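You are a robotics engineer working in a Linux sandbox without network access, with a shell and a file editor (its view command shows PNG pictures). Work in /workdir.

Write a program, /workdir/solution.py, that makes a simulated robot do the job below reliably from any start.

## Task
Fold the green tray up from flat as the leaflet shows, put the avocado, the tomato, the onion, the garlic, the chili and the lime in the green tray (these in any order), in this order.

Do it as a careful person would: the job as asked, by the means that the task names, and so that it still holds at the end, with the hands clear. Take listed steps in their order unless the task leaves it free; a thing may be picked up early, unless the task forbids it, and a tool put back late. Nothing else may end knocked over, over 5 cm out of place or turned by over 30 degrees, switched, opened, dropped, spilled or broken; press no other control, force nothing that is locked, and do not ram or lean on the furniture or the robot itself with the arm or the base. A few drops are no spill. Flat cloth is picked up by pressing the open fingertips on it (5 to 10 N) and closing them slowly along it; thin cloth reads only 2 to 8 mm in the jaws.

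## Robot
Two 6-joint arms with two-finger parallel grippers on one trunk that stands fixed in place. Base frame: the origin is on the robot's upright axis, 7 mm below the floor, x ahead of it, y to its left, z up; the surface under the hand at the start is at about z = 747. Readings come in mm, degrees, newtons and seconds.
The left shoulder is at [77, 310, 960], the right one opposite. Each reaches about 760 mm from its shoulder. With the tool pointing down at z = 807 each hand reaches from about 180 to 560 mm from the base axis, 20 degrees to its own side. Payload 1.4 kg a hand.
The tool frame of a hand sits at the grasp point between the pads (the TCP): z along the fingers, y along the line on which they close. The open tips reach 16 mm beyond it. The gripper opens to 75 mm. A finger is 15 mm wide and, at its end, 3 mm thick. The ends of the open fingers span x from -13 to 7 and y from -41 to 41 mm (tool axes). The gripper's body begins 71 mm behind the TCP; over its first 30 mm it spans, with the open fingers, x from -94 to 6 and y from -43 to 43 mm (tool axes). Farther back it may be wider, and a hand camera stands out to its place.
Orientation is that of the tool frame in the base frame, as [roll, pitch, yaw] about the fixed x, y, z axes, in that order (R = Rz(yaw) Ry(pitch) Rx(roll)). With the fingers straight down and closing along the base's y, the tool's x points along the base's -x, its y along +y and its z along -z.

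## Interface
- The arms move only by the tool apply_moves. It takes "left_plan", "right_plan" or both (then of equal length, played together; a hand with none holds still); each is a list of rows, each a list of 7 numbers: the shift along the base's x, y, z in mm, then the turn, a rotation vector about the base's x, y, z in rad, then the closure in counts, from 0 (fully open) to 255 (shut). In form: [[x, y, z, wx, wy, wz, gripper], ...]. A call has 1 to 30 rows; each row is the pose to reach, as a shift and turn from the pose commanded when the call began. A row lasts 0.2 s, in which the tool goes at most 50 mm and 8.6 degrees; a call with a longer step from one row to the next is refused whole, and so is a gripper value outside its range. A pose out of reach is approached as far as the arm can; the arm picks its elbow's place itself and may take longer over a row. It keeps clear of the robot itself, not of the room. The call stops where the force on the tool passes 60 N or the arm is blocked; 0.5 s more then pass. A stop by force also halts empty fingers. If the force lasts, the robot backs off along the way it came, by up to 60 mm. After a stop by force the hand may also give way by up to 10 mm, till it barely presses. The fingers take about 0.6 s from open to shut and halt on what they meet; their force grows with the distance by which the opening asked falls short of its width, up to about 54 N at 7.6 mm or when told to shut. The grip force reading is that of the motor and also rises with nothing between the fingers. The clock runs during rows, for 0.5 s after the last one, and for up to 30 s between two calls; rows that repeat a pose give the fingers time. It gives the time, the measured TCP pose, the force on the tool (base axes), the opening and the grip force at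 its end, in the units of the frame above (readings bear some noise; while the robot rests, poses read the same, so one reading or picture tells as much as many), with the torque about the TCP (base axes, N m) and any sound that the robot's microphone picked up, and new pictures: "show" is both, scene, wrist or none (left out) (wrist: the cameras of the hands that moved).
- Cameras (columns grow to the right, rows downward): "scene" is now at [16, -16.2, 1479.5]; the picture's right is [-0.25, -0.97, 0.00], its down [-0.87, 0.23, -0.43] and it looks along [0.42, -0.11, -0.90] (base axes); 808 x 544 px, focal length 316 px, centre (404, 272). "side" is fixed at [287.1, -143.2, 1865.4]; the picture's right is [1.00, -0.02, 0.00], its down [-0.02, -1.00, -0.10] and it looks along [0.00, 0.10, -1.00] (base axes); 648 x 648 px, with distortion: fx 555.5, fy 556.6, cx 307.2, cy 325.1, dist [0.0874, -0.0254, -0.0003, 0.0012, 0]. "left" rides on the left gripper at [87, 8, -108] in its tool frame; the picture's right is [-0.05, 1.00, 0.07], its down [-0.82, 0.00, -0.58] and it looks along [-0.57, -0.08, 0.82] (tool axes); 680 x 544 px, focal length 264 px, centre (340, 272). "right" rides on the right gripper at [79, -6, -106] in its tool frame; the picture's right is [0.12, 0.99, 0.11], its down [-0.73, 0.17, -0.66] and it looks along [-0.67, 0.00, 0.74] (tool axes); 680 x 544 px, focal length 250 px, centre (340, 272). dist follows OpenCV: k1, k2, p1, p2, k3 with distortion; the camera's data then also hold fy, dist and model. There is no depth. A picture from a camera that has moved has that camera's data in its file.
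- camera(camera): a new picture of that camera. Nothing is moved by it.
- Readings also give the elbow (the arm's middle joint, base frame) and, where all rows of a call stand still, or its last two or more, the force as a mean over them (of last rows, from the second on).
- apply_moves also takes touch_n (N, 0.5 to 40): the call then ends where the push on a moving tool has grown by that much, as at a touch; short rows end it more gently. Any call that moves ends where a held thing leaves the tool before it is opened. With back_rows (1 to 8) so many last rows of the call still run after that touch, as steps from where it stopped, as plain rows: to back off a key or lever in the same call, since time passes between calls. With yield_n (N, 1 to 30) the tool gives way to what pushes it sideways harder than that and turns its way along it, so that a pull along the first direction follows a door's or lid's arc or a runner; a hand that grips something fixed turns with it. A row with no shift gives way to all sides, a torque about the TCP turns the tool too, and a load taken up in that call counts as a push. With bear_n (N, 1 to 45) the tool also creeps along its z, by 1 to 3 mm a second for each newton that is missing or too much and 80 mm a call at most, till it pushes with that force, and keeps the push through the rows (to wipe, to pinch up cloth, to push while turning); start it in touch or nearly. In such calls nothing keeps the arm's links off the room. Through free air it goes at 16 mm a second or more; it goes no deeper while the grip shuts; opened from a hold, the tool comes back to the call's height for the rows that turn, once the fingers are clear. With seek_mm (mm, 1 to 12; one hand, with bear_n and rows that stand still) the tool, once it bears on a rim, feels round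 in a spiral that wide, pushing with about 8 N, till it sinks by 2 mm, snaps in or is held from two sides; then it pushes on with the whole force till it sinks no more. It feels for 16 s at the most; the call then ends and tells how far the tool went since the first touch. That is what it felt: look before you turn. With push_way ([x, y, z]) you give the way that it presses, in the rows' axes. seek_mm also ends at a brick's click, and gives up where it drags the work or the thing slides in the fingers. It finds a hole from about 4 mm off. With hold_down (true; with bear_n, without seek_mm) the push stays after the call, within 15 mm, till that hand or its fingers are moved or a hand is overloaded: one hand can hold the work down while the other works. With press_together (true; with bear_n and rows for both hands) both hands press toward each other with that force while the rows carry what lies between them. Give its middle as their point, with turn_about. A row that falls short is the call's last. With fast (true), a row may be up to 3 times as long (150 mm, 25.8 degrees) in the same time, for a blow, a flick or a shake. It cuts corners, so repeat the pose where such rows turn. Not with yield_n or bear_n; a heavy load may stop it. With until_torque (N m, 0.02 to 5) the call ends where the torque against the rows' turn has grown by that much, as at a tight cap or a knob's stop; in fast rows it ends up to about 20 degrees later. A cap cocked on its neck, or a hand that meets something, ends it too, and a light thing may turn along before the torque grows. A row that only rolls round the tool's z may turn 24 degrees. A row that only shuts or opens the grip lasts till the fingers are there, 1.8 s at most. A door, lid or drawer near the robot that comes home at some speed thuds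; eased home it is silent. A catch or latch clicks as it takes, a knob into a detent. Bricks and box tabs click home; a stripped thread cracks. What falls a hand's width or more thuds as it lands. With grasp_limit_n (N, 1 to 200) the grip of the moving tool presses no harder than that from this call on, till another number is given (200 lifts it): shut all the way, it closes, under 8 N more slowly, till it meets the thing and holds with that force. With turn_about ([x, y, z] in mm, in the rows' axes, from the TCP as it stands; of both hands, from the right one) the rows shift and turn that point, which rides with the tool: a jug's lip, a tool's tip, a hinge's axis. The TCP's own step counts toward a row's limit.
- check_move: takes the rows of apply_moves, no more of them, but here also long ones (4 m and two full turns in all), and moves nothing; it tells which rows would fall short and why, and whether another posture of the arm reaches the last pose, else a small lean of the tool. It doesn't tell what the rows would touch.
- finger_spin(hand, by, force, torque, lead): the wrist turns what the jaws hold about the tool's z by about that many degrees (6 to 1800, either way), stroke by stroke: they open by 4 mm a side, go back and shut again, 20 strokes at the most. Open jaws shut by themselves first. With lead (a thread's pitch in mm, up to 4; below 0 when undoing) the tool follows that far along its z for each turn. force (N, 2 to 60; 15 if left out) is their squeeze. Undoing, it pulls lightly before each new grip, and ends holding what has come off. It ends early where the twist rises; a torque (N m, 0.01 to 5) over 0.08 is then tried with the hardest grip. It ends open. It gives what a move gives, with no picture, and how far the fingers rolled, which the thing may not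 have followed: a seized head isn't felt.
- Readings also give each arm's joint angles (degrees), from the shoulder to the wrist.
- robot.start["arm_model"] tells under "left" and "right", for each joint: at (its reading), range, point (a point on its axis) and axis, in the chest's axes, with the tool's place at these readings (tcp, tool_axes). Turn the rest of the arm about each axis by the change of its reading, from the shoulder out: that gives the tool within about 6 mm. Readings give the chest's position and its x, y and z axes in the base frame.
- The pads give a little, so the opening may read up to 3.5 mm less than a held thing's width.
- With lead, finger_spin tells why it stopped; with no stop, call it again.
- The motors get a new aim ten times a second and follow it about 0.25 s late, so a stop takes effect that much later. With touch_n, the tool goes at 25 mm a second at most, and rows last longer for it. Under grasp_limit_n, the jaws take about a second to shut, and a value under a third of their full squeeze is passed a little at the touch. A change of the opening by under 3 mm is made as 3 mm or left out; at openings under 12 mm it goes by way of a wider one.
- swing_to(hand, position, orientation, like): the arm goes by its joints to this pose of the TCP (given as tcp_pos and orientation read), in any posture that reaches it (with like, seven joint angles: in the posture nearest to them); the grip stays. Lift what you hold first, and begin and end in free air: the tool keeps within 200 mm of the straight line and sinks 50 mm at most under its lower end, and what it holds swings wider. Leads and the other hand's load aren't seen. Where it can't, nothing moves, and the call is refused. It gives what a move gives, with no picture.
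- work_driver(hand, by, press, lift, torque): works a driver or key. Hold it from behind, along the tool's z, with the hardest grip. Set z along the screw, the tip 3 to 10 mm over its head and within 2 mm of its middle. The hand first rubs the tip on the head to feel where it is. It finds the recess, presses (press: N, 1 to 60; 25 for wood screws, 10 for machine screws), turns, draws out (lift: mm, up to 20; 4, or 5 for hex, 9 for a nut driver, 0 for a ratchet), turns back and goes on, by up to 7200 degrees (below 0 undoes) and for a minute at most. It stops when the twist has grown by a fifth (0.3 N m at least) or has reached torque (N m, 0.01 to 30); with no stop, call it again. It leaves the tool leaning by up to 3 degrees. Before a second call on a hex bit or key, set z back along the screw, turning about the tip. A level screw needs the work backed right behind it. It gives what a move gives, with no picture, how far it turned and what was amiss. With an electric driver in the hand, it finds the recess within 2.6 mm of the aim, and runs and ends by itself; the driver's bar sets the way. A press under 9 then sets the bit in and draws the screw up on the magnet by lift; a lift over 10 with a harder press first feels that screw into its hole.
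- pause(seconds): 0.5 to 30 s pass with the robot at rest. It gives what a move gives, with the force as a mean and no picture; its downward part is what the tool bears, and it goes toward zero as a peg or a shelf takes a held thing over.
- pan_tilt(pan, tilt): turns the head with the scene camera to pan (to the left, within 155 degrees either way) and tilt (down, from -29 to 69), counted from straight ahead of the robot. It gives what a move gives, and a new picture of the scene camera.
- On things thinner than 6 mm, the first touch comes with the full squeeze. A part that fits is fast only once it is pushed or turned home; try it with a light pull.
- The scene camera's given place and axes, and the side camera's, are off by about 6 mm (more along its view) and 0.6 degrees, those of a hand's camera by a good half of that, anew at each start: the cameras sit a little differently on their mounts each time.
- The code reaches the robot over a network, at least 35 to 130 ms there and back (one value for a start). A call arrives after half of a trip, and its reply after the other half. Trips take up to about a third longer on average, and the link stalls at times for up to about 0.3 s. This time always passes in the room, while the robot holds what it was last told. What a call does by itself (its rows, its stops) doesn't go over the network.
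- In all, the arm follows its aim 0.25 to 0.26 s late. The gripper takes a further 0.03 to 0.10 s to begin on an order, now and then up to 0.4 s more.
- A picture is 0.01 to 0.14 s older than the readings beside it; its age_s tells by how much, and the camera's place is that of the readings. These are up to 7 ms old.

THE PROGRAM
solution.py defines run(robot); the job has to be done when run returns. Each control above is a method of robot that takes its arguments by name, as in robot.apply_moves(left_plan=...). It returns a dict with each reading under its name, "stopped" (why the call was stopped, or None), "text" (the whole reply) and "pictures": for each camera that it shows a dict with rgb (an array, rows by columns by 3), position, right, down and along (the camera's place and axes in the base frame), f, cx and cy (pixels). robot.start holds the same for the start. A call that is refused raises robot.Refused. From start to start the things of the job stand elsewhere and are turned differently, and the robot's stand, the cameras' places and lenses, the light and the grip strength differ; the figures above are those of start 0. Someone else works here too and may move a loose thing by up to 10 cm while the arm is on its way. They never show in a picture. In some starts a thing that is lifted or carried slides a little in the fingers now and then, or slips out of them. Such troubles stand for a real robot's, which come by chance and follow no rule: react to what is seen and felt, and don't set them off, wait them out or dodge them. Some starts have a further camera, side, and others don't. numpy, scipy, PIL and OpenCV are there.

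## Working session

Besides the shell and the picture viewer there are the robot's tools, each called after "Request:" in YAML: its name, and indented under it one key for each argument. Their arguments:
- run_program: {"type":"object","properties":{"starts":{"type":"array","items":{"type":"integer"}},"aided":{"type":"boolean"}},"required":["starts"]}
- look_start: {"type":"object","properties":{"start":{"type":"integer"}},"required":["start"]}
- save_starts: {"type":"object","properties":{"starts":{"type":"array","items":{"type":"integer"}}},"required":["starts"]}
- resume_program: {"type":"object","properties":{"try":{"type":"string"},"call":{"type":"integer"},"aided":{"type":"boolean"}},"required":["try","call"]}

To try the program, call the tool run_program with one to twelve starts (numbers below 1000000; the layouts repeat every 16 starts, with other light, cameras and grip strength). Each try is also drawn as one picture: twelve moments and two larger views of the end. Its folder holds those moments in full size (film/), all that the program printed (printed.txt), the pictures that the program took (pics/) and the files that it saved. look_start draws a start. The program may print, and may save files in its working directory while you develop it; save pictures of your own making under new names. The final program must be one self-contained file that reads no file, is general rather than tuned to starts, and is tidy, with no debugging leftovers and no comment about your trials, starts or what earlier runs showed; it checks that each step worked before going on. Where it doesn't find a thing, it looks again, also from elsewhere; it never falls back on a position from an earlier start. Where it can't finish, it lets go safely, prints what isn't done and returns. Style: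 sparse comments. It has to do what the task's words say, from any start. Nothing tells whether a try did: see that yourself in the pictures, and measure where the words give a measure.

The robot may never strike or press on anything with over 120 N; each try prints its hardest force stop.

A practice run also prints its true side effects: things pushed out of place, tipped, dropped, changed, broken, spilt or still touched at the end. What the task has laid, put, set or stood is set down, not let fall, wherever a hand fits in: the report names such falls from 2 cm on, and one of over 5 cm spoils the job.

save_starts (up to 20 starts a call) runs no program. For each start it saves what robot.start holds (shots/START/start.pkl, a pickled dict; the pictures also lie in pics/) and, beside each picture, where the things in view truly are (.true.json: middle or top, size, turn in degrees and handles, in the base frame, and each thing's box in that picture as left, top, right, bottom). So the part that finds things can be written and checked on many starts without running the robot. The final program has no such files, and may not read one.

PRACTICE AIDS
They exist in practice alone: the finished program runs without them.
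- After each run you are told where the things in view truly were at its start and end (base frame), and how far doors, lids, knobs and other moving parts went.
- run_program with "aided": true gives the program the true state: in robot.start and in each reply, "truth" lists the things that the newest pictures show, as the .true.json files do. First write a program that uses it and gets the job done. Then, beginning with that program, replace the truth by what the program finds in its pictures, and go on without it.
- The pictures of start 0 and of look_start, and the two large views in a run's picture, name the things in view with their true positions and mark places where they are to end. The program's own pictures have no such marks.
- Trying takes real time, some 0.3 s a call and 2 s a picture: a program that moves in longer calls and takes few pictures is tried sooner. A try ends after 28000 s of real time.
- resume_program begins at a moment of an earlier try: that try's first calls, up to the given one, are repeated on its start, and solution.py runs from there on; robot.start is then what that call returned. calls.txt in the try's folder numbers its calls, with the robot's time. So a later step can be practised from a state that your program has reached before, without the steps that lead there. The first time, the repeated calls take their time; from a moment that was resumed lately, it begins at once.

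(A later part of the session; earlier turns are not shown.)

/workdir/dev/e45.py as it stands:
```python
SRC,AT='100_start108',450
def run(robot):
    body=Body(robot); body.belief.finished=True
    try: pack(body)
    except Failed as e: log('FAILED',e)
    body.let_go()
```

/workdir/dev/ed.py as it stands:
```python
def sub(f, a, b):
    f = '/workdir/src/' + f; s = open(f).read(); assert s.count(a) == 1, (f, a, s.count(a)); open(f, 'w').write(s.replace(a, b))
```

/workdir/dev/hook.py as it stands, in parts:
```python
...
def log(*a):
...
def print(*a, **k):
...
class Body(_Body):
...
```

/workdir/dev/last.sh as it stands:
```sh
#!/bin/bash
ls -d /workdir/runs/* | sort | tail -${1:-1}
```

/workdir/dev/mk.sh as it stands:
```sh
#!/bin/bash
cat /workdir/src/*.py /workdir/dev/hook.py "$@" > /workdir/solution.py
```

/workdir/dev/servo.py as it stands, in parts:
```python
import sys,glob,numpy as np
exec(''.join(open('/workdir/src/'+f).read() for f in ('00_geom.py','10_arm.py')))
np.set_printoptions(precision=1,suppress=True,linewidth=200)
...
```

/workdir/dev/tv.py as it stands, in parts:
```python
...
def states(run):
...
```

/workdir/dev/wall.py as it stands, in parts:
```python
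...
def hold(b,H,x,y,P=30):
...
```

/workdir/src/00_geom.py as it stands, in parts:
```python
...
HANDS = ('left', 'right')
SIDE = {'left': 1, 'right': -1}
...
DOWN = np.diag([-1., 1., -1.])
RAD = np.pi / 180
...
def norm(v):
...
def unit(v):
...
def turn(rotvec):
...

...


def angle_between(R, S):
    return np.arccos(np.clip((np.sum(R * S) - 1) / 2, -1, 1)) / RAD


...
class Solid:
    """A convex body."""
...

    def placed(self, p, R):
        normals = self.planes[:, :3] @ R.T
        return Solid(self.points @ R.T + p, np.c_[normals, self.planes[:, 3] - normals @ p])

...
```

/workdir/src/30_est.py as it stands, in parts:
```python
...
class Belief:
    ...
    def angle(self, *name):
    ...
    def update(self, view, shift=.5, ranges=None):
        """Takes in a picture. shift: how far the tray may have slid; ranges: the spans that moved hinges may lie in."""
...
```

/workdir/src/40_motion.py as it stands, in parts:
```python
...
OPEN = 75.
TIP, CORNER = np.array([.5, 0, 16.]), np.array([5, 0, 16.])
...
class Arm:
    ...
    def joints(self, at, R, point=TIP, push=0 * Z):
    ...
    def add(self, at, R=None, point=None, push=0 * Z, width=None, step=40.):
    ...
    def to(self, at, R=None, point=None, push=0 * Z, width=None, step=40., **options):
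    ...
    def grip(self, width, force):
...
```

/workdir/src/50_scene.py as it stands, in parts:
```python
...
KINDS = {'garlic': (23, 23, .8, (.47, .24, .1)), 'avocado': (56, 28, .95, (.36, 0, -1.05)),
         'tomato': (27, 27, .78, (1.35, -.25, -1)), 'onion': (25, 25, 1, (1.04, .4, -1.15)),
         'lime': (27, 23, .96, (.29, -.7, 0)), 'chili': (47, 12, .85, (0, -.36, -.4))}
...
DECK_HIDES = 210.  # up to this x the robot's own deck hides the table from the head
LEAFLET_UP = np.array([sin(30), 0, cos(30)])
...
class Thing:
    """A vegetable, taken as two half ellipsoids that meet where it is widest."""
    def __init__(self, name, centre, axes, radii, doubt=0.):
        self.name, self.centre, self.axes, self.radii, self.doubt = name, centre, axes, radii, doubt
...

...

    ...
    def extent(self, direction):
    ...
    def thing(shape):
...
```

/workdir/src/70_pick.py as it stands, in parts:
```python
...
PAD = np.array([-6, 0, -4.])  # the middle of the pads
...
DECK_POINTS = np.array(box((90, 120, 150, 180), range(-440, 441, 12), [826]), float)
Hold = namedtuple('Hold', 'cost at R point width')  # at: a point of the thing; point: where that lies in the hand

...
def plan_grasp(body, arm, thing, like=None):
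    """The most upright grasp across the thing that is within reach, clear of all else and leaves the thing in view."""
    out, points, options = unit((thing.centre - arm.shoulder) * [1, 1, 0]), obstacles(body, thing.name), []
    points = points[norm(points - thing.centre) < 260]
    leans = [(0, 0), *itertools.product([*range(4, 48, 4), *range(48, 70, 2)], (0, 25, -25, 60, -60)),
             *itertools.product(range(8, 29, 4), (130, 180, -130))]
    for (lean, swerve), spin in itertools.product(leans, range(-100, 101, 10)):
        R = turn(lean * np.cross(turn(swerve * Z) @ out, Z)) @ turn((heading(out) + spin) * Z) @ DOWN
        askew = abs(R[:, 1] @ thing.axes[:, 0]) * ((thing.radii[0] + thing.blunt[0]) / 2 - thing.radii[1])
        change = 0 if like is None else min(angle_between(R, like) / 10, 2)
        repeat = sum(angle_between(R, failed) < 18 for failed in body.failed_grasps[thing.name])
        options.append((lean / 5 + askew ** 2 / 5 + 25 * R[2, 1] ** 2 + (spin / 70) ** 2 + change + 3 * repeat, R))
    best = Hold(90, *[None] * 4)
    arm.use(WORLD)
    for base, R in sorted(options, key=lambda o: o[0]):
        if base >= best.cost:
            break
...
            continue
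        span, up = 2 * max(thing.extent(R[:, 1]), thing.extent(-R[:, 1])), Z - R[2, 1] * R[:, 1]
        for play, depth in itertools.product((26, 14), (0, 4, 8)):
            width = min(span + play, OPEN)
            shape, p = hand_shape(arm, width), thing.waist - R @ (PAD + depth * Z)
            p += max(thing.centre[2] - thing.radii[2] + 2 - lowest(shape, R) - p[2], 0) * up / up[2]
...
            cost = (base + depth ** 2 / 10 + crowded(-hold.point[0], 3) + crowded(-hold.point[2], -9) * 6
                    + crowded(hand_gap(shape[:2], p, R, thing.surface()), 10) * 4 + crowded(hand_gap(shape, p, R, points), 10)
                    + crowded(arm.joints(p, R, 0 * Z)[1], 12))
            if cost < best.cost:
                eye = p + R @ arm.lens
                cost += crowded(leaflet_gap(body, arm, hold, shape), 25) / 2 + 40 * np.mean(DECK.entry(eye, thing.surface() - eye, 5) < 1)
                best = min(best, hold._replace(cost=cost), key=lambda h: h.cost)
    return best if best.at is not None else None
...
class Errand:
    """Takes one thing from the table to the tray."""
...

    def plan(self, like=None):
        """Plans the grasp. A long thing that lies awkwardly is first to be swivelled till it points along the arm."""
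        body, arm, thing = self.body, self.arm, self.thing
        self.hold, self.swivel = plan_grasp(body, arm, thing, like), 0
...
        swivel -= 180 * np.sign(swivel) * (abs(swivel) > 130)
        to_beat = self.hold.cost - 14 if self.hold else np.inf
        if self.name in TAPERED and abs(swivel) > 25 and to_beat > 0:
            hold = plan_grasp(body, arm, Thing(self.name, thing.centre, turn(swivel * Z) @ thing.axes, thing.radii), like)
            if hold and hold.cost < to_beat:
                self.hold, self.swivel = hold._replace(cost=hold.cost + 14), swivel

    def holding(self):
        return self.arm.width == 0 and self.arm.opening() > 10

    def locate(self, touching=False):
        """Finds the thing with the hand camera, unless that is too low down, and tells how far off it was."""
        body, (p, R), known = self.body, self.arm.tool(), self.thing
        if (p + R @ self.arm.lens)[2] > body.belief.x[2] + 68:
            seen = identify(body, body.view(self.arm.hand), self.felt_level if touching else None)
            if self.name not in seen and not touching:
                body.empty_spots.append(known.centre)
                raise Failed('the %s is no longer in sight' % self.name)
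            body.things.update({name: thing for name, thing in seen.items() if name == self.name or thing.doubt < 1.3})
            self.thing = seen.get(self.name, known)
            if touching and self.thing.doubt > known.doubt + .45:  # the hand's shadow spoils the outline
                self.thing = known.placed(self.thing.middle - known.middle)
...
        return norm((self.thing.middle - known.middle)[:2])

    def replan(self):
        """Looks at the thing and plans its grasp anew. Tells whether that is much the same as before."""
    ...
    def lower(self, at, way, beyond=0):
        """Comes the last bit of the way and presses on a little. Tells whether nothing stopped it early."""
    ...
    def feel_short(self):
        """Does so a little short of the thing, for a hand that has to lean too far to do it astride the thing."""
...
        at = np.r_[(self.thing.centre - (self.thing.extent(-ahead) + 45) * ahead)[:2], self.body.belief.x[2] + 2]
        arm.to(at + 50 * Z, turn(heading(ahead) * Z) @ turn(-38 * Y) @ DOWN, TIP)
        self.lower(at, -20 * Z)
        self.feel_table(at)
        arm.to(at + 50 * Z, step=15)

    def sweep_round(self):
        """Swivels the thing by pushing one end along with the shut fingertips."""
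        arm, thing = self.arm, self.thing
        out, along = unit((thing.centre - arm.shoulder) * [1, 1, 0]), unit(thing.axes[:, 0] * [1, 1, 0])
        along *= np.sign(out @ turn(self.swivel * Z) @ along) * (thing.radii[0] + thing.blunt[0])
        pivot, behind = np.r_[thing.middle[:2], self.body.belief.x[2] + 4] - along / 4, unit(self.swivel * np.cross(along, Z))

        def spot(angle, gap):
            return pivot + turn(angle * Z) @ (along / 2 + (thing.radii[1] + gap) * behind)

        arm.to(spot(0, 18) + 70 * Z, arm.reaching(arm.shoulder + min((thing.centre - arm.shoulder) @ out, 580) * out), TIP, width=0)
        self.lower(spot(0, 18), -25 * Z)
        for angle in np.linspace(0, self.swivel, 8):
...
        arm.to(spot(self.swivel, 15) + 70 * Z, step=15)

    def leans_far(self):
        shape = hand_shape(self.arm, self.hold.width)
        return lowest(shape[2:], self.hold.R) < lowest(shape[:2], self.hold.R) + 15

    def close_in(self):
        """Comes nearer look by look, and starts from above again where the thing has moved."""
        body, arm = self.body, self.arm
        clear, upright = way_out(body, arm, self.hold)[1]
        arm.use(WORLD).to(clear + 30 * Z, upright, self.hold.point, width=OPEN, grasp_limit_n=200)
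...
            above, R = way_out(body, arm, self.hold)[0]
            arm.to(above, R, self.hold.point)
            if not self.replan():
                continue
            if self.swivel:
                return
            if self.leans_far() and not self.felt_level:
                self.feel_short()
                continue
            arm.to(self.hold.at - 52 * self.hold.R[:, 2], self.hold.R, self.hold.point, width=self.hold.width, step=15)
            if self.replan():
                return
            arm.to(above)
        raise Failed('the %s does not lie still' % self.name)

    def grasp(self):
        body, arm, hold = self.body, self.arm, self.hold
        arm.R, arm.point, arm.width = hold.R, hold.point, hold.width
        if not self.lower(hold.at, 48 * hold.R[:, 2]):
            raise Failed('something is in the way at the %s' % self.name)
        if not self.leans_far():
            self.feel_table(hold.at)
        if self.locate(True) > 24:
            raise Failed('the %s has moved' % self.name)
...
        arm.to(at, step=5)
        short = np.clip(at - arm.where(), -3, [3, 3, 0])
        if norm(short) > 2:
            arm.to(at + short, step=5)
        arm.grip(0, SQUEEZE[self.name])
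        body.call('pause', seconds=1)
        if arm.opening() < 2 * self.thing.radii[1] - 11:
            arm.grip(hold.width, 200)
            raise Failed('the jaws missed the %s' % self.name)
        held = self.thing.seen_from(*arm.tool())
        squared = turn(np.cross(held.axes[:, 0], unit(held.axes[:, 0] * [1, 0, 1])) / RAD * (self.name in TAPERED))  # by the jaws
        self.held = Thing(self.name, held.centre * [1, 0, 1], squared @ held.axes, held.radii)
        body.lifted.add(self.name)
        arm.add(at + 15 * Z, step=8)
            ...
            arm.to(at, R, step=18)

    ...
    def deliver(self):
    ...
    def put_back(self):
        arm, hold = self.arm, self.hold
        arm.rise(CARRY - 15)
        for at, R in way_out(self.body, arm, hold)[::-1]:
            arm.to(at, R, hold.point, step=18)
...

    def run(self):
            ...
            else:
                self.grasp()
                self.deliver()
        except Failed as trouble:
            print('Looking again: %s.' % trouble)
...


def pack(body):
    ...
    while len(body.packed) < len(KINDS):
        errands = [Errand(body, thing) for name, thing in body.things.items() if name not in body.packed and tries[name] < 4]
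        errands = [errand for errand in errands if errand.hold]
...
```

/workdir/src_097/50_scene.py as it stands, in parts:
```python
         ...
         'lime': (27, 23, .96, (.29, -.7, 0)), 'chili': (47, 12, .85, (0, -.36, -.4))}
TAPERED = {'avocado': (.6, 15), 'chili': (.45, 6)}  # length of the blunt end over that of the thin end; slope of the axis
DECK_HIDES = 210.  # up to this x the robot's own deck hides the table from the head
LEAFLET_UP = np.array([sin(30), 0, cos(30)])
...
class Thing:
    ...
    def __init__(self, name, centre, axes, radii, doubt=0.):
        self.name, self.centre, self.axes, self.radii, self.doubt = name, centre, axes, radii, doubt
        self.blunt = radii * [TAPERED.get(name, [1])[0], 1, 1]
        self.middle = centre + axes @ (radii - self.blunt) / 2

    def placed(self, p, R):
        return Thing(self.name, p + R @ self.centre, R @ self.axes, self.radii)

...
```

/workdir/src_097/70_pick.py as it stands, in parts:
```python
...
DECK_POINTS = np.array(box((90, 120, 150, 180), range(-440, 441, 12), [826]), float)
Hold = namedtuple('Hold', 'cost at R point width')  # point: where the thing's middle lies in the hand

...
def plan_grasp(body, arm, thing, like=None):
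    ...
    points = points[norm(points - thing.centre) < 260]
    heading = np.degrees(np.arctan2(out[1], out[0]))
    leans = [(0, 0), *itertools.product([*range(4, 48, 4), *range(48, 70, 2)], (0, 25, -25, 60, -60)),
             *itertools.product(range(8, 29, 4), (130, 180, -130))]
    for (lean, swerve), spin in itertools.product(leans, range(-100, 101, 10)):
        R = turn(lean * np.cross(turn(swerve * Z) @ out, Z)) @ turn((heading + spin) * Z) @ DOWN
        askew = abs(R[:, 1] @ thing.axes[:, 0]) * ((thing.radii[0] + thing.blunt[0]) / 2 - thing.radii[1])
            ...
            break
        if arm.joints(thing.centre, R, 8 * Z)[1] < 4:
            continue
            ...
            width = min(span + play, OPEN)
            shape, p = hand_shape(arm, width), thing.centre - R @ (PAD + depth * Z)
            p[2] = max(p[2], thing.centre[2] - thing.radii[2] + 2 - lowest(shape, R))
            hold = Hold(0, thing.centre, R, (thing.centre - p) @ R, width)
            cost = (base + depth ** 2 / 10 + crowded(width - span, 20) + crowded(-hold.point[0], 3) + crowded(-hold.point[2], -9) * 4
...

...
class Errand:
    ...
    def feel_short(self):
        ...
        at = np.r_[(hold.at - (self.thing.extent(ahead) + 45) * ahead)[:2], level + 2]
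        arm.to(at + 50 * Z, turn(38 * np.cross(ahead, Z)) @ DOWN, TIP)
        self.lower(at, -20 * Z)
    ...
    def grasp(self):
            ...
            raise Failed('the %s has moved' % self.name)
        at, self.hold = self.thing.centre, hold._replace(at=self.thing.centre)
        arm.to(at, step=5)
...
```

```bash
cd /workdir/dev && python - <<'E'
from ed import sub
f='50_scene.py'
sub(f, '''TAPERED = {'avocado': (.6, 15), 'chili': (.45, 6)}  # length of the blunt end over that of the thin end; slope of the axis
''', '''# Length of the blunt end over that of the thin end, slope of the axis, distance from the widest place to the best hold.
TAPERED = {'avocado': (.6, 15, 0), 'chili': (.45, 6, 9)}
''')
sub(f, '''        self.blunt = radii * [TAPERED.get(name, [1])[0], 1, 1]
        self.middle = centre + axes @ (radii - self.blunt) / 2
''', '''        ratio, _, offset = TAPERED.get(name, (1, 0, 0))
        self.blunt = radii * [ratio, 1, 1]
        self.middle, self.waist = centre + axes @ (radii - self.blunt) / 2, centre + offset * axes[:, 0]
''')
sub(f, "return Thing(self.name, p + R @ self.centre, R @ self.axes, self.radii)", "return Thing(self.name, p + R @ self.centre, R @ self.axes, self.radii, self.doubt)")
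sub(f, '''    def placed(self, p, R):
        return Thing''', '''    def placed(self, p, R=np.eye(3)):
        return Thing''')
f='70_pick.py'
sub(f, "# point: where the thing's middle lies in the hand", "# at: a point of the thing; point: where that lies in the hand")
sub(f, "if arm.joints(thing.centre, R, 8 * Z)[1] < 4:", "if arm.joints(thing.waist, R, 8 * Z)[1] < 4:")
sub(f, "thing.centre - R @ (PAD + depth * Z)", "thing.waist - R @ (PAD + depth * Z)")
sub(f, "hold = Hold(0, thing.centre, R, (thing.centre - p) @ R, width)", "hold = Hold(0, thing.waist, R, (thing.waist - p) @ R, width)")
sub(f, "known.placed(self.thing.middle - known.middle, np.eye(3))", "known.placed(self.thing.middle - known.middle)")
sub(f, '''        self.thing.centre[2] = (self.felt_level or body.belief.x[2]) + self.thing.radii[2]
''', '''        self.thing = self.thing.placed(((self.felt_level or body.belief.x[2]) + self.thing.radii[2] - self.thing.centre[2]) * Z)
''')
sub(f, "at, self.hold = self.thing.centre, hold._replace(at=self.thing.centre)", "at, self.hold = self.thing.waist, hold._replace(at=self.thing.waist)")
sub(f, "at = np.r_[(hold.at - (self.thing.extent(-ahead) + 45) * ahead)[:2]", "at = np.r_[(self.thing.centre - (self.thing.extent(-ahead) + 45) * ahead)[:2]")
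sub(f, '''        arm, hold = self.arm, self.hold
        ahead = unit(hold.R[:, 2] * [1, 1, 0])
''', '''        arm, ahead = self.arm, unit(self.hold.R[:, 2] * [1, 1, 0])
''')
sub(f, "turn(38 * np.cross(ahead, Z)) @ DOWN, TIP)", "turn(heading(ahead) * Z) @ turn(-38 * Y) @ DOWN, TIP)")
sub(f, '''    heading = np.degrees(np.arctan2(out[1], out[0]))
''', '')
sub(f, "turn((heading + spin) * Z)", "turn((heading(out) + spin) * Z)")
sub(f, "swivel = np.angle((thing.centre - arm.shoulder) @ [1, 1j, 0] / (thing.axes[:, 0] @ [1, 1j, 0]), deg=True)", "swivel = (heading(thing.centre - arm.shoulder) - heading(thing.axes[:, 0]) + 180) % 360 - 180")
sub('00_geom.py', '''def angle_between''', '''def heading(v):
    return np.arctan2(v[1], v[0]) / RAD


def angle_between''')
sub(f, '''        for angle in np.linspace(0, self.swivel, 8):
            arm.add(spot(angle, 0), push=-Z, step=4)
        arm.to(spot(self.swivel, 15) + 70 * Z, step=15)
        arm.grip(OPEN, 200)
''', '''        for angle in np.linspace(0, self.swivel, 8):
            arm.add(spot(angle, -3), push=-Z, step=4)
        arm.to(spot(self.swivel, 15) + 70 * Z, step=15)
''')
sub(f, '''            if self.swivel:
                self.sweep_round()
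            elif self.leans_far() and not self.felt_level:
                self.feel_short()
            else:
                arm.to(self.hold.at - 52 * self.hold.R[:, 2], self.hold.R, self.hold.point, width=self.hold.width, step=15)
                if self.replan() and not self.swivel:
                    return
                arm.to(above)
''', '''            if self.swivel:
                return
            if self.leans_far() and not self.felt_level:
                self.feel_short()
                continue
            arm.to(self.hold.at - 52 * self.hold.R[:, 2], self.hold.R, self.hold.point, width=self.hold.width, step=15)
            if self.replan():
                return
            arm.to(above)
''')
sub(f, "        for _ in range(7):\n            above, R", "        for _ in range(6):\n            above, R")
sub(f, '''            self.grasp()
            self.deliver()
''', '''            if self.swivel:
                self.sweep_round()
            else:
                self.grasp()
                self.deliver()
''')
E
cd .. && dev/mk.sh dev/e45.py
```

```text
(no output)
```

Request:
resume_program:
  try: "100_start108"
  call: 450
  aided: true

```text
start 108: the program ran to its end; ended at 987 s after 68 calls; force stops 0; side effects: none; picture: runs/111_start108/film.png
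truly, at the start (base frame, mm): green tray middle [407.0, -23.0, 739.0], turned -117.0 degrees; avocado middle [616.0, 276.0, 762.0], turned 5.0 degrees; green tray inside top [410.0, -25.0, 740.0], turned -117.0 degrees; tomato middle [511.0, -301.0, 759.0], turned -95.0 degrees; onion middle [229.0, -385.0, 764.0], turned -151.0 degrees; garlic middle [401.0, -374.0, 759.0], turned -16.0 degrees; chili middle [698.0, 406.0, 747.0], turned -62.0 degrees; lime middle [447.0, 395.0, 759.0], turned -55.0 degrees; green tray right outer wall middle [334.0, -166.0, 739.0], turned to 0.0 degrees (shut 90.0, open 0.0); green tray right wall top middle [320.0, -192.0, 739.0], turned to 0.0 degrees (shut 90.0, open 0.0); green tray right inner wall middle [307.0, -218.0, 739.0], turned to 0.0 degrees (shut 90.0, open 0.0); green tray right front ear middle [230.0, -123.0, 739.0], turned to 0.0 degrees (shut 90.0, open 0.0); green tray right back ear middle [429.0, -225.0, 739.0], turned to 0.0 degrees (shut 90.0, open 0.0); green tray front wall middle [306.0, 28.0, 739.0], turned to 0.0 degrees (shut 90.0, open 0.0); green tray back wall middle [507.0, -75.0, 739.0], turned to 0.0 degrees (shut 90.0, open 0.0); green tray left front ear middle [384.0, 178.0, 739.0], turned to 0.0 degrees (shut 90.0, open 0.0)
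truly, at the end (base frame, mm): green tray middle [375.0, -42.0, 739.0], turned -94.0 degrees; avocado middle [359.0, 43.0, 765.0], turned -64.0 degrees; green tray inside top [379.0, -43.0, 740.0], turned -94.0 degrees; tomato middle [336.0, -119.0, 762.0], turned 2.0 degrees; onion middle [337.0, -43.0, 767.0], turned -119.0 degrees; garlic middle [402.0, -112.0, 762.0], turned -7.0 degrees; chili middle [768.0, 416.0, 747.0], turned -142.0 degrees; lime middle [417.0, 45.0, 762.0], turned -140.0 degrees; green tray right wall top middle [366.0, -172.0, 792.0], turned to 90.3 degrees (shut 90.0, open 0.0); green tray right outer wall middle [366.0, -176.0, 765.0], turned to 89.5 degrees (shut 90.0, open 0.0); green tray right inner wall middle [367.0, -168.0, 766.0], turned to 88.9 degrees (shut 90.0, open 0.0); green tray left wall top middle [383.0, 88.0, 792.0], turned to 91.0 degrees (shut 90.0, open 0.0); green tray left outer wall middle [384.0, 91.0, 765.0], turned to 89.5 degrees (shut 90.0, open 0.0); green tray left inner wall middle [383.0, 84.0, 766.0], turned to 88.2 degrees (shut 90.0, open 0.0); green tray left back ear middle [431.0, 84.0, 764.0], turned to 89.7 degrees (shut 90.0, open 0.0)
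truly, parts that move: green tray right outer wall turns from 90 (shut) to 0 (open) degrees: 0 at the start, 0 to 89.5 on the way, 89.5 at the end; green tray right wall top turns from 90 (shut) to 0 (open) degrees: 0 at the start, 0 to 90.3 on the way, 90.3 at the end; green tray right inner wall turns from 90 (shut) to 0 (open) degrees: 0 at the start, 0 to 88.9 on the way, 88.9 at the end; green tray right front ear turns from 90 (shut) to 0 (open) degrees: 0 at the start, 0 to 0 on the way, 0 at the end; green tray right back ear turns from 90 (shut) to 0 (open) degrees: 0 at the start, 0 to 0 on the way, 0 at the end; green tray front wall turns from 90 (shut) to 0 (open) degrees: 0 at the start, 0 to 89.4 on the way, 89.4 at the end; green tray back wall turns from 90 (shut) to 0 (open) degrees: 0 at the start, 0 to 89.4 on the way, 89.4 at the end; green tray left front ear turns from 90 (shut) to 0 (open) degrees: 0 at the start, 0 to 0 on the way, 0 at the end
```

```bash
cd /workdir && cut -c1-150 $(dev/last.sh 1)/log.txt | head -50; sed -i "1s/.*/SRC,AT='100_start109',500/" dev/e45.py && dev/mk.sh dev/e45.py
```

```text
#454 survey T [377,-41,742,-4]  A[1,2]1.4 c[4,8]1.1 G[0,1]0.7 L[0,1]0.9 O[-2,1]0.8 T[0,0]0.9
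#457 ~sees [2,4] [91,23] z-8 in[50,12,104] 1.1
#459 ~sees [0,-3] [91,23] z-6 in[26,-19,128] 1.0
#461 ~sees [1,0] [96,24] z-6 in[50,24,103] 1.1
#461 SWEEP chili 50 cost27 {'name': 'chili', 'centre': [698.0, 406.0, 747.0], 'size': [78.0, 25.0, 19.0], 'yaw': -62.0, 'tilt': 0, 'foot_top_z': [737.
#464 ~lower [695,372,746] lean36 yaw2 w0 [-1,0,2] F[1,0,1] 
#469 survey T [378,-42,742,-4]  A[1,2]1.4 c[3,7]1.2 G[-1,1]0.7 L[0,1]0.9 O[-3,1]0.8 T[0,0]0.9
#472 ~sees [2,-2] [91,24] z-7 in[48,-8,111] 1.1
#472 SWEEP chili -125 cost30 {'name': 'chili', 'centre': [706.0, 432.0, 747.0], 'size': [78.0, 25.0, 19.0], 'yaw': -42.0, 'tilt': 0, 'foot_top_z': [73
#475 ~lower [677,420,746] lean36 yaw2 w0 [0,0,2] F[0,0,1] 
#481 survey T [378,-42,742,-4]  A[1,2]1.4 c[11,4]1.0 G[-1,1]0.7 L[0,1]1.0 O[-3,1]0.8 T[0,0]1.0
#484 ~sees [8,3] [94,24] z-7 in[67,30,107] 1.0
#486 ~sees [11,0] [91,24] z-5 in[63,-22,108] 1.0
#486 SWEEP chili -36 cost63 {'name': 'chili', 'centre': [757.0, 430.0, 747.0], 'size': [78.0, 25.0, 19.0], 'yaw': -121.0, 'tilt': 0, 'foot_top_z': [73
#489 ~lower [761,463,746] lean36 yaw2 w0 [1,1,5] F[0,1,5] 
#494 survey T [378,-42,742,-4]  A[1,2]1.4 c[11,4]0.8 G[-1,1]0.7 L[0,1]1.0 O[-3,1]0.8 T[0,0]1.0
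#497 ~sees [6,0] [99,25] z-7 in[67,31,105] 1.0
#500 ~lower [703,382,744] lean38 yaw35 w75 [3,0,3] F[-2,0,2] 
#501 ~felt 4 F[3,-2,8]
#504 ~sees [7,1] [101,25] z-5 in[61,21,109] 1.0
#507 ~lower [764,428,756] lean60 yaw48 w40 [0,0,2] F[-3,-1,1] 
SAY Looking again: the jaws missed the chili.
#516 survey T [378,-42,742,-4]  A[1,2]1.4 c[10,3]0.7 G[-1,1]0.7 L[0,1]1.0 O[-3,1]0.8 T[0,0]1.0
FAILED the rest was not found or could not be taken
```

Request:
resume_program:
  try: "100_start109"
  call: 500
  aided: true

```text
start 109: the program ran to its end; ended at 954 s after 31 calls; force stops 0; side effects: none; picture: runs/112_start109/film.png
truly, at the start (base frame, mm): green tray middle [356.0, -64.0, 733.0], turned -75.0 degrees; avocado middle [565.0, 387.0, 757.0], turned -79.0 degrees; green tray inside top [360.0, -63.0, 735.0], turned -75.0 degrees; tomato middle [612.0, -229.0, 752.0], turned -96.0 degrees; onion middle [676.0, -391.0, 757.0], turned -106.0 degrees; garlic middle [535.0, -364.0, 753.0], turned -22.0 degrees; chili middle [292.0, 532.0, 741.0], turned 180.0 degrees; lime middle [435.0, 381.0, 755.0], turned -15.0 degrees; green tray left inner wall middle [299.0, 148.0, 733.0], turned to 0.0 degrees (shut 90.0, open 0.0); green tray left wall top middle [307.0, 119.0, 733.0], turned to 0.0 degrees (shut 90.0, open 0.0); green tray left outer wall middle [314.0, 90.0, 733.0], turned to 0.0 degrees (shut 90.0, open 0.0); green tray left front ear middle [204.0, 70.0, 733.0], turned to 0.0 degrees (shut 90.0, open 0.0); green tray left back ear middle [420.0, 128.0, 733.0], turned to 0.0 degrees (shut 90.0, open 0.0); green tray right inner wall middle [413.0, -276.0, 733.0], turned to 0.0 degrees (shut 90.0, open 0.0); green tray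 right front ear middle [292.0, -257.0, 733.0], turned to 0.0 degrees (shut 90.0, open 0.0); green tray right wall top middle [405.0, -248.0, 733.0], turned to 0.0 degrees (shut 90.0, open 0.0)
truly, at the end (base frame, mm): green tray middle [371.0, -95.0, 733.0], turned -85.0 degrees; avocado middle [393.0, -25.0, 760.0], turned -174.0 degrees; green tray inside top [375.0, -94.0, 735.0], turned -85.0 degrees; tomato middle [402.0, -163.0, 755.0], turned -70.0 degrees; onion middle [400.0, -110.0, 762.0], turned 8.0 degrees; garlic middle [346.0, -190.0, 756.0], turned 131.0 degrees; chili middle [321.0, -19.0, 744.0], turned 92.0 degrees; lime middle [326.0, -95.0, 758.0], turned -1.0 degrees; green tray right wall top middle [383.0, -224.0, 786.0], turned to 90.9 degrees (shut 90.0, open 0.0); green tray right front ear middle [335.0, -228.0, 759.0], turned to 89.7 degrees (shut 90.0, open 0.0); green tray right outer wall middle [383.0, -228.0, 760.0], turned to 89.5 degrees (shut 90.0, open 0.0); green tray right inner wall middle [383.0, -220.0, 760.0], turned to 88.4 degrees (shut 90.0, open 0.0); green tray right back ear middle [430.0, -220.0, 759.0], turned to 89.7 degrees (shut 90.0, open 0.0); green tray front wall middle [285.0, -102.0, 760.0], turned to 89.3 degrees (shut 90.0, open 0.0)
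truly, parts that move: green tray left inner wall turns from 90 (shut) to 0 (open) degrees: 0 at the start, -12.3 to 109.5 on the way, 88.6 at the end; green tray left wall top turns from 90 (shut) to 0 (open) degrees: 0 at the start, 0 to 99.5 on the way, 90.6 at the end; green tray left outer wall turns from 90 (shut) to 0 (open) degrees: 0 at the start, 0 to 99.2 on the way, 89.5 at the end; green tray left front ear turns from 90 (shut) to 0 (open) degrees: 0 at the start, -17.7 to 151.1 on the way, 89.7 at the end; green tray left back ear turns from 90 (shut) to 0 (open) degrees: 0 at the start, -12.7 to 158.1 on the way, 89.7 at the end; green tray right inner wall turns from 90 (shut) to 0 (open) degrees: 0 at the start, 0 to 111.3 on the way, 88.4 at the end; green tray right front ear turns from 90 (shut) to 0 (open) degrees: 0 at the start, -17.7 to 155.8 on the way, 89.7 at the end; green tray right wall top turns from 90 (shut) to 0 (open) degrees: 0 at the start, 0 to 98.5 on the way, 90.9 at the end
```

```bash
cd /workdir && cut -c1-150 $(dev/last.sh 1)/log.txt | head -50
```

```text
#504 survey T [384,-94,732,5]  A[3,1]0.9 C[-1,-2]1.4 G[-1,0]1.1 L[0,-1]1.1 o[1,-2]1.0 T[-1,-1]1.7
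#507 ~sees [-3,-2] [50,49] z-8 in[16,-2,95] 0.6
#509 ~sees [-3,-4] [50,49] z-8 in[-3,-2,56] 0.9
#511 ~lower [685,-394,756] lean40 yaw-9 w75 [-4,-1,3] F[-7,0,4] 
#512 ~felt 10 F[-8,-1,13]
#517 pick onion w47.5 49.0 [-5,0,-2]
#519 ~sight_tray r ok T[381 -94 732   5] tip[ 32  -9 103] w48 F[-4 -1  0]
#522 ~lower [30,-4,28] lean0 yaw90 w48 [0,0,-2] F[-1,-1,4] 
#529 survey T [383,-94,732,5]  A[3,1]1.0 C[-1,-3]1.4 G[-1,0]1.1 L[0,-1]1.3 O[1,-4]1.6 T[-1,-1]2.2
```

```bash
cd /workdir/dev && python - <<'E'
from ed import sub
f='70_pick.py'
sub(f, '''+ 180) % 360 - 180
        swivel -= 180 * np.sign(swivel) * (abs(swivel) > 130)
''', '''+ 90) % 180 - 90
''')
a=open('/workdir/src/'+f).read()
i,j=a.index('    def sweep_round(self'),a.index('    def leans_far(self')
sub(f,a[i:j],'''    def sweep_round(self):
        """Swivels the thing by drawing its nearer end towards the arm with the shut fingertips."""
        arm, thing = self.arm, self.thing
        out, along = thing.centre - arm.shoulder, unit(thing.axes[:, 0] * [1, 1, 0])
        along *= -np.sign(out @ along) * (thing.radii[0] + thing.blunt[0])
        pivot, behind = np.r_[thing.middle[:2], self.body.belief.x[2] + 4] - .3 * along, unit(self.swivel * np.cross(along, Z))

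        def spot(angle, gap):
            return pivot + turn(angle * Z) @ (.6 * along + (thing.radii[1] + gap) * behind)

        arm.to(spot(0, 16) + 70 * Z, turn(heading(out) * Z) @ turn(-34 * Y) @ DOWN, TIP, width=0)
        self.lower(spot(0, 16), -25 * Z)
        for angle in np.linspace(0, self.swivel, 8):
            arm.add(spot(angle, -3), push=-Z, step=4)
        arm.to(spot(self.swivel, 15) + 70 * Z, step=15)

''')
sub(f, '''            if not self.replan():
                continue
            if self.swivel:
                return
''', '''            settled = self.replan()
            if self.swivel:
                return
            if not settled:
                continue
''')
sub(f, "tries[name] < 4]", "tries[name] < 6]")
E
cd .. && sed -i "1s/.*/SRC,AT='100_start108',450/" dev/e45.py && dev/mk.sh dev/e45.py
```

```text
(no output)
```

Request:
resume_program:
  try: "100_start108"
  call: 450
  aided: true

```text
start 108: the program ran to its end; ended at 908 s after 42 calls; force stops 0; side effects: none; picture: runs/113_start108/film.png
truly, at the start (base frame, mm): green tray middle [407.0, -23.0, 739.0], turned -117.0 degrees; avocado middle [616.0, 276.0, 762.0], turned 5.0 degrees; green tray inside top [410.0, -25.0, 740.0], turned -117.0 degrees; tomato middle [511.0, -301.0, 759.0], turned -95.0 degrees; onion middle [229.0, -385.0, 764.0], turned -151.0 degrees; garlic middle [401.0, -374.0, 759.0], turned -16.0 degrees; chili middle [698.0, 406.0, 747.0], turned -62.0 degrees; lime middle [447.0, 395.0, 759.0], turned -55.0 degrees; green tray right outer wall middle [334.0, -166.0, 739.0], turned to 0.0 degrees (shut 90.0, open 0.0); green tray right wall top middle [320.0, -192.0, 739.0], turned to 0.0 degrees (shut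 90.0, open 0.0); green tray right inner wall middle [307.0, -218.0, 739.0], turned to 0.0 degrees (shut 90.0, open 0.0); green tray right front ear middle [230.0, -123.0, 739.0], turned to 0.0 degrees (shut 90.0, open 0.0); green tray right back ear middle [429.0, -225.0, 739.0], turned to 0.0 degrees (shut 90.0, open 0.0); green tray front wall middle [306.0, 28.0, 739.0], turned to 0.0 degrees (shut 90.0, open 0.0); green tray back wall middle [507.0, -75.0, 739.0], turned to 0.0 degrees (shut 90.0, open 0.0); green tray left front ear middle [384.0, 178.0, 739.0], turned to 0.0 degrees (shut 90.0, open 0.0)
truly, at the end (base frame, mm): green tray middle [381.0, -41.0, 739.0], turned -93.0 degrees; avocado middle [364.0, 43.0, 765.0], turned -63.0 degrees; green tray inside top [385.0, -41.0, 740.0], turned -93.0 degrees; tomato middle [344.0, -119.0, 762.0], turned 3.0 degrees; onion middle [342.0, -34.0, 767.0], turned -121.0 degrees; garlic middle [410.0, -110.0, 762.0], turned -6.0 degrees; chili middle [402.0, -15.0, 750.0], turned -13.0 degrees; lime middle [422.0, 47.0, 762.0], turned -139.0 degrees; green tray right wall top middle [375.0, -171.0, 792.0], turned to 90.3 degrees (shut 90.0, open 0.0); green tray right front ear middle [328.0, -169.0, 764.0], turned to 89.7 degrees (shut 90.0, open 0.0); green tray right outer wall middle [375.0, -175.0, 765.0], turned to 89.5 degrees (shut 90.0, open 0.0); green tray right inner wall middle [375.0, -167.0, 766.0], turned to 88.9 degrees (shut 90.0, open 0.0); green tray left wall top middle [387.0, 89.0, 792.0], turned to 91.0 degrees (shut 90.0, open 0.0); green tray left outer wall middle [387.0, 92.0, 765.0], turned to 89.5 degrees (shut 90.0, open 0.0); green tray left inner wall middle [387.0, 85.0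, 766.0], turned to 88.2 degrees (shut 90.0, open 0.0)
truly, parts that move: green tray right outer wall turns from 90 (shut) to 0 (open) degrees: 0 at the start, 0 to 89.5 on the way, 89.5 at the end; green tray right wall top turns from 90 (shut) to 0 (open) degrees: 0 at the start, 0 to 90.3 on the way, 90.3 at the end; green tray right inner wall turns from 90 (shut) to 0 (open) degrees: 0 at the start, 0 to 88.9 on the way, 88.9 at the end; green tray right front ear turns from 90 (shut) to 0 (open) degrees: 0 at the start, 0 to 89.7 on the way, 89.7 at the end; green tray right back ear turns from 90 (shut) to 0 (open) degrees: 0 at the start, 0 to 0 on the way, 0 at the end; green tray front wall turns from 90 (shut) to 0 (open) degrees: 0 at the start, 0 to 89.4 on the way, 89.4 at the end; green tray back wall turns from 90 (shut) to 0 (open) degrees: 0 at the start, 0 to 89.4 on the way, 89.4 at the end; green tray left front ear turns from 90 (shut) to 0 (open) degrees: 0 at the start, 0 to 0 on the way, 0 at the end
```

```bash
cd /workdir && cut -c1-130 $(dev/last.sh 1)/log.txt | head -50; grep -B12 "pick chili" runs/097_start44/log.txt | grep "survey\|lower"; grep -B12 "pick chili" runs/090_start12/log.txt | grep "survey\|lower"
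```

```text
#454 survey T [377,-41,742,-4]  A[1,2]1.4 c[4,8]1.1 G[0,1]0.7 L[0,1]0.9 O[-2,1]0.8 T[0,0]0.9
#457 ~sees [2,-2] [96,24] z-6 in[31,10,115] 1.2
#457 SWEEP chili 52 cost27 {'name': 'chili', 'centre': [698.0, 406.0, 747.0], 'size': [78.0, 25.0, 19.0], 'yaw': -62.0, 'tilt': 0,
#460 ~lower [705,439,746] lean34 yaw10 w0 [2,0,2] F[4,1,2] 
#465 survey T [378,-42,742,-4]  A[1,2]1.4 c[2,5]1.1 G[0,1]0.7 L[0,1]1.0 O[-3,1]0.8 T[0,0]1.0
#468 ~sees [0,-3] [91,22] z-4 in[23,-16,121] 1.0
#470 ~sees [-3,-5] [92,23] z-4 in[4,-6,69] 0.8
#472 ~lower [695,370,751] lean40 yaw-23 w56 [1,0,1] F[-3,0,0] 
#473 ~felt 0 F[-6,1,5]
#478 pick chili w23.8 25.0 [0,0,15]
#480 ~sight_tray l ok T[370 -43 742  -4] tip[ 39  13 103] w24 F[-4  2  0]
#483 ~lower [36,28,17] lean0 yaw-0 w24 [-1,0,-3] F[0,-1,1] 
#490 survey T [374,-43,742,-3]  A[2,2]1.6 C[-5,2]1.5 G[-1,0]0.8 L[1,0]1.0 O[-1,-1]0.9 T[0,0]1.0
#440 ~lower [223,-389,765] lean20 yaw-38 w75 [1,0,2] F[0,-1,0] 
#453 ~lower [-48,-12,28] lean0 yaw-0 w50 [3,2,-1] F[2,0,6] 
#460 survey T [382,-41,740,-2]  A[1,3]1.4 c[12,9]1.0 G[-1,1]0.6 L[3,1]0.9 O[-4,0]0.9 T[-1,0]1.5
#467 ~lower [703,391,751] lean36 yaw114 w38 [-1,-2,3] F[-1,0,1] 
#493 ~lower [401,-371,755] lean0 yaw-12 w68 [0,0,2] F[0,0,1] 
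#506 ~lower [-60,-4,16] lean0 yaw-0 w48 [0,0,-2] F[0,-1,3] 
#513 survey T [384,-30,740,-4]  A[-2,4]1.7 c[8,3]1.2 G[1,2]0.8 L[2,1]0.7 O[-1,1]0.9 T[0,0]1.4
#520 ~lower [697,401,750] lean36 yaw115 w37 [0,0,0] F[-3,-1,0] 
```

```bash
cd /workdir && cat dev/base.py | head -20; cat > dev/plans.py <<'E'
__name__='x'; exec(open('/workdir/dev/tv.py').read())
import re
from multiprocessing import Pool
def fake(st):
    class Rb: start={**{h+'_tcp_pos':[300,470*SIDE[h],950] for h in HANDS},**{h+'_orientation':[180,0,180] for h in HANDS},'pictures':{h:{'position':0*Z} for h in HANDS}}
    b=Body(Rb); n,truth,ex,bel,arms=st; b.belief.__dict__.update(bel); k=ex['body']; b.leaflet=k[1] and Solid(*k[1]); b.table_edge=k[2]
    b.things,b.packed=({n:Thing(*v) for n,v in d.items()} for d in ex['things']); b.failed_grasps={n:[] for n in KINDS}
    for s in arms: b.arms[s].lens=arms[s]['lens']
    return b
for run in [r for g in sys.argv[1:] for r in sorted(glob.glob('/workdir/runs/'+g))]:
    S=states(run); L=open(run+'/log.txt').read().split('\n'); out=[]
    for i,l in enumerate(L):
        if ' survey ' in l and i+1<len(L) and '~sees' in L[i+1]:
            st=S[int(l.split()[0][1:])]; b=fake(st); name=st[2]['target']; t=b.things[name]
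            if name not in TAPERED: continue
            e=Errand(b,t); h0=plan_grasp(b,e.arm,t); h=e.hold
            out.append('%s d%.0f %s->%s'%(name[:2],norm((t.centre-e.arm.shoulder)[:2]),h0 and '%.0f'%h0.cost,h and '%.0f sw%.0f l%.0f r%.0f %s'%(h.cost,e.swivel,np.arccos(min(-h.R[2,2],1))/RAD,np.arcsin(h.R[2,1])/RAD,h.point[::2].round().astype(int).tolist())))
    print(run[14:],' | '.join(out))
E
(python dev/plans.py '092*' & python dev/plans.py '097*' & python dev/plans.py '100_start10[0128]' 113_start108; wait) | cut -c1-190
```

```text
import os; os.environ['OMP_NUM_THREADS']='1'; os.environ['OPENBLAS_NUM_THREADS']='1'
import glob,pickle,sys,time,json
for _f in sorted(glob.glob('/workdir/src/*.py')): exec(compile(open(_f).read(),_f,'exec'))
np.set_printoptions(precision=1,suppress=True,linewidth=200)
def overlay(B,v,S=1):
    im=cv2.resize((255*(v.reading['pictures'][v.name]['rgb'][...,::-1]/255.)**.7).astype(np.uint8),None,fx=S,fy=S,interpolation=cv2.INTER_CUBIC); s=v.match.edges
    for sol in [b for h in HANDS for b in hand_solids(*B.tool(h,v.reading),v.reading[h+'_grip_width'])[:4]]:
        d=(sol.points-v.eye)@v.axes[:,2]
        if d.min()>5: cv2.polylines(im,[cv2.convexHull(((v.project(sol.points)+.5)*S).astype(np.int32))],True,(255,128,0),1)
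    for uv,g,d in zip(v.project(s['points']),s['found'],s['due']):
        if g or d: cv2.circle(im,tuple((((uv+.5)*S-.5)*16).astype(int).tolist()),20,(0,255,255) if g and d else (255,255,255) if g else (0,0,255),-1,cv2.LINE_AA,4)
    return im
def grid(ims,cols,w,name='a'):
    ims=[cv2.resize(i,(w,int(w*ims[0].shape[0]/ims[0].shape[1])),interpolation=cv2.INTER_AREA) for i in ims]
    while len(ims)%cols: ims.append(ims[0]*0)
    cv2.imwrite(f'/workdir/view/{name}.png',np.vstack([np.hstack(ims[i:i+cols]) for i in range(0,len(ims),cols)]))
092_start13 av d529 1->1 sw0 l0 r0 [-6, -4] | ch d330 0->0 sw0 l0 r0 [-6, 8]
092_start32 av d545 3->3 sw0 l4 r-3 [-6, -4] | ch d328 1->1 sw0 l0 r0 [-6, 8] | ch d419 0->0 sw0 l0 r0 [-6, 9]
092_start34 av d402 1->1 sw0 l0 r0 [-6, -4] | ch d385 0->0 sw0 l0 r0 [-6, 8]
092_start41 av d538 3->3 sw0 l12 r2 [-6, -4] | ch d369 1->1 sw0 l0 r0 [-6, 8]
092_start42 ch d325 1->1 sw0 l0 r0 [-6, 9] | av d586 5->5 sw0 l24 r0 [-6, -4] | ch d359 1->1 sw0 l0 r0 [-6, 9]
092_start43 av d556 4->4 sw0 l12 r8 [-6, -2] | ch d572 8->8 sw0 l20 r-7 [-11, 10]
092_start46 av d415 3->3 sw0 l0 r0 [-6, -4] | ch d273 1->1 sw0 l0 r0 [-6, 7]
092_start47 av d510 1->1 sw0 l4 r3 [-6, -4] | ch d395 0->0 sw0 l0 r0 [-6, 9]
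097_start3 av d356 2->2 sw0 l0 r0 [-6, -4] | ch d534 14->14 sw0 l12 r-0 [-3, 11]
097_start33 ch d475 1->1 sw0 l0 r0 [-6, 8] | av d598 7->7 sw0 l16 r16 [-6, 2]
097_start36 av d522 2->2 sw0 l8 r1 [-6, -4] | ch d322 2->2 sw0 l0 r0 [-6, 8]
097_start37 av d238 0->0 sw0 l0 r0 [-6, -4] | ch d273 1->1 sw0 l0 r0 [-6, 8]
097_start38 av d516 2->2 sw0 l4 r-2 [-6, -4] | ch d166 7->7 sw0 l28 r5 [-11, 6]
097_start39 ch d401 1->1 sw0 l0 r0 [-6, 8] | av d589 7->7 sw0 l24 r6 [-6, -3]
097_start40 ch d521 4->4 sw0 l8 r1 [-4, 11] | av d658 12->12 sw0 l44 r10 [-5, -2]
097_start44 av d552 3->3 sw0 l16 r-3 [-6, -2] | ch d658 64->29 sw82 l40 r0 [3, 10]
100_start100 av d516 1->1 sw0 l4 r-2 [-6, -4] | ch d315 2->2 sw0 l0 r0 [-6, 8]
100_start101 av d239 0->0 sw0 l0 r0 [-6, -4] | ch d270 1->1 sw0 l0 r0 [-6, 8]
100_start102 av d509 2->2 sw0 l4 r-2 [-6, -4] | ch d163 7->7 sw0 l24 r-0 [-10, 6]
100_start108 av d547 3->3 sw0 l16 r4 [-5, 0] | ch d656 63->29 sw80 l40 r0 [3, 10] | ch d667 40->30 sw58 l44 r0 [3, 10] | ch d696 23->23 sw0 l54 r4 [6, 9] | ch d689 22->22 sw0 l52 r4 [5, 9] |
113_start108 ch d656 63->29 sw80 l40 r-0 [3, 10] | ch d649 28->28 sw0 l40 r3 [5, 10]
```

```bash
cd /workdir/dev && python - <<'E'
from ed import sub
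f='70_pick.py'
a=open('/workdir/src/'+f).read()
i,j=a.index('    def plan(self'),a.index('    def holding(self')
sub(f,a[i:j],'''    def plan(self, like=None):
        """Plans the grasp. A long thing that lies far off and across the arm is first to be swivelled."""
        body, arm, thing = self.body, self.arm, self.thing
        self.hold, self.swivel, out = plan_grasp(body, arm, thing, like), 0, (thing.centre - arm.shoulder)[:2]
        swivel = (heading(out) - heading(thing.axes[:, 0]) + 90) % 180 - 90
        if self.name in TAPERED and abs(swivel) > 25 and norm(out) > 570:
            hold = plan_grasp(body, arm, Thing(self.name, thing.centre, turn(swivel * Z) @ thing.axes, thing.radii), like)
            if hold and (not self.hold or hold.cost + 8 < self.hold.cost):
                self.hold, self.swivel = hold._replace(cost=hold.cost + 8), swivel

''')
E
cd .. && dev/mk.sh && python -m pyflakes solution.py 2>/dev/null | head -5; rm -rf src_114; cp -r src src_114
```

```text
(no output)
```

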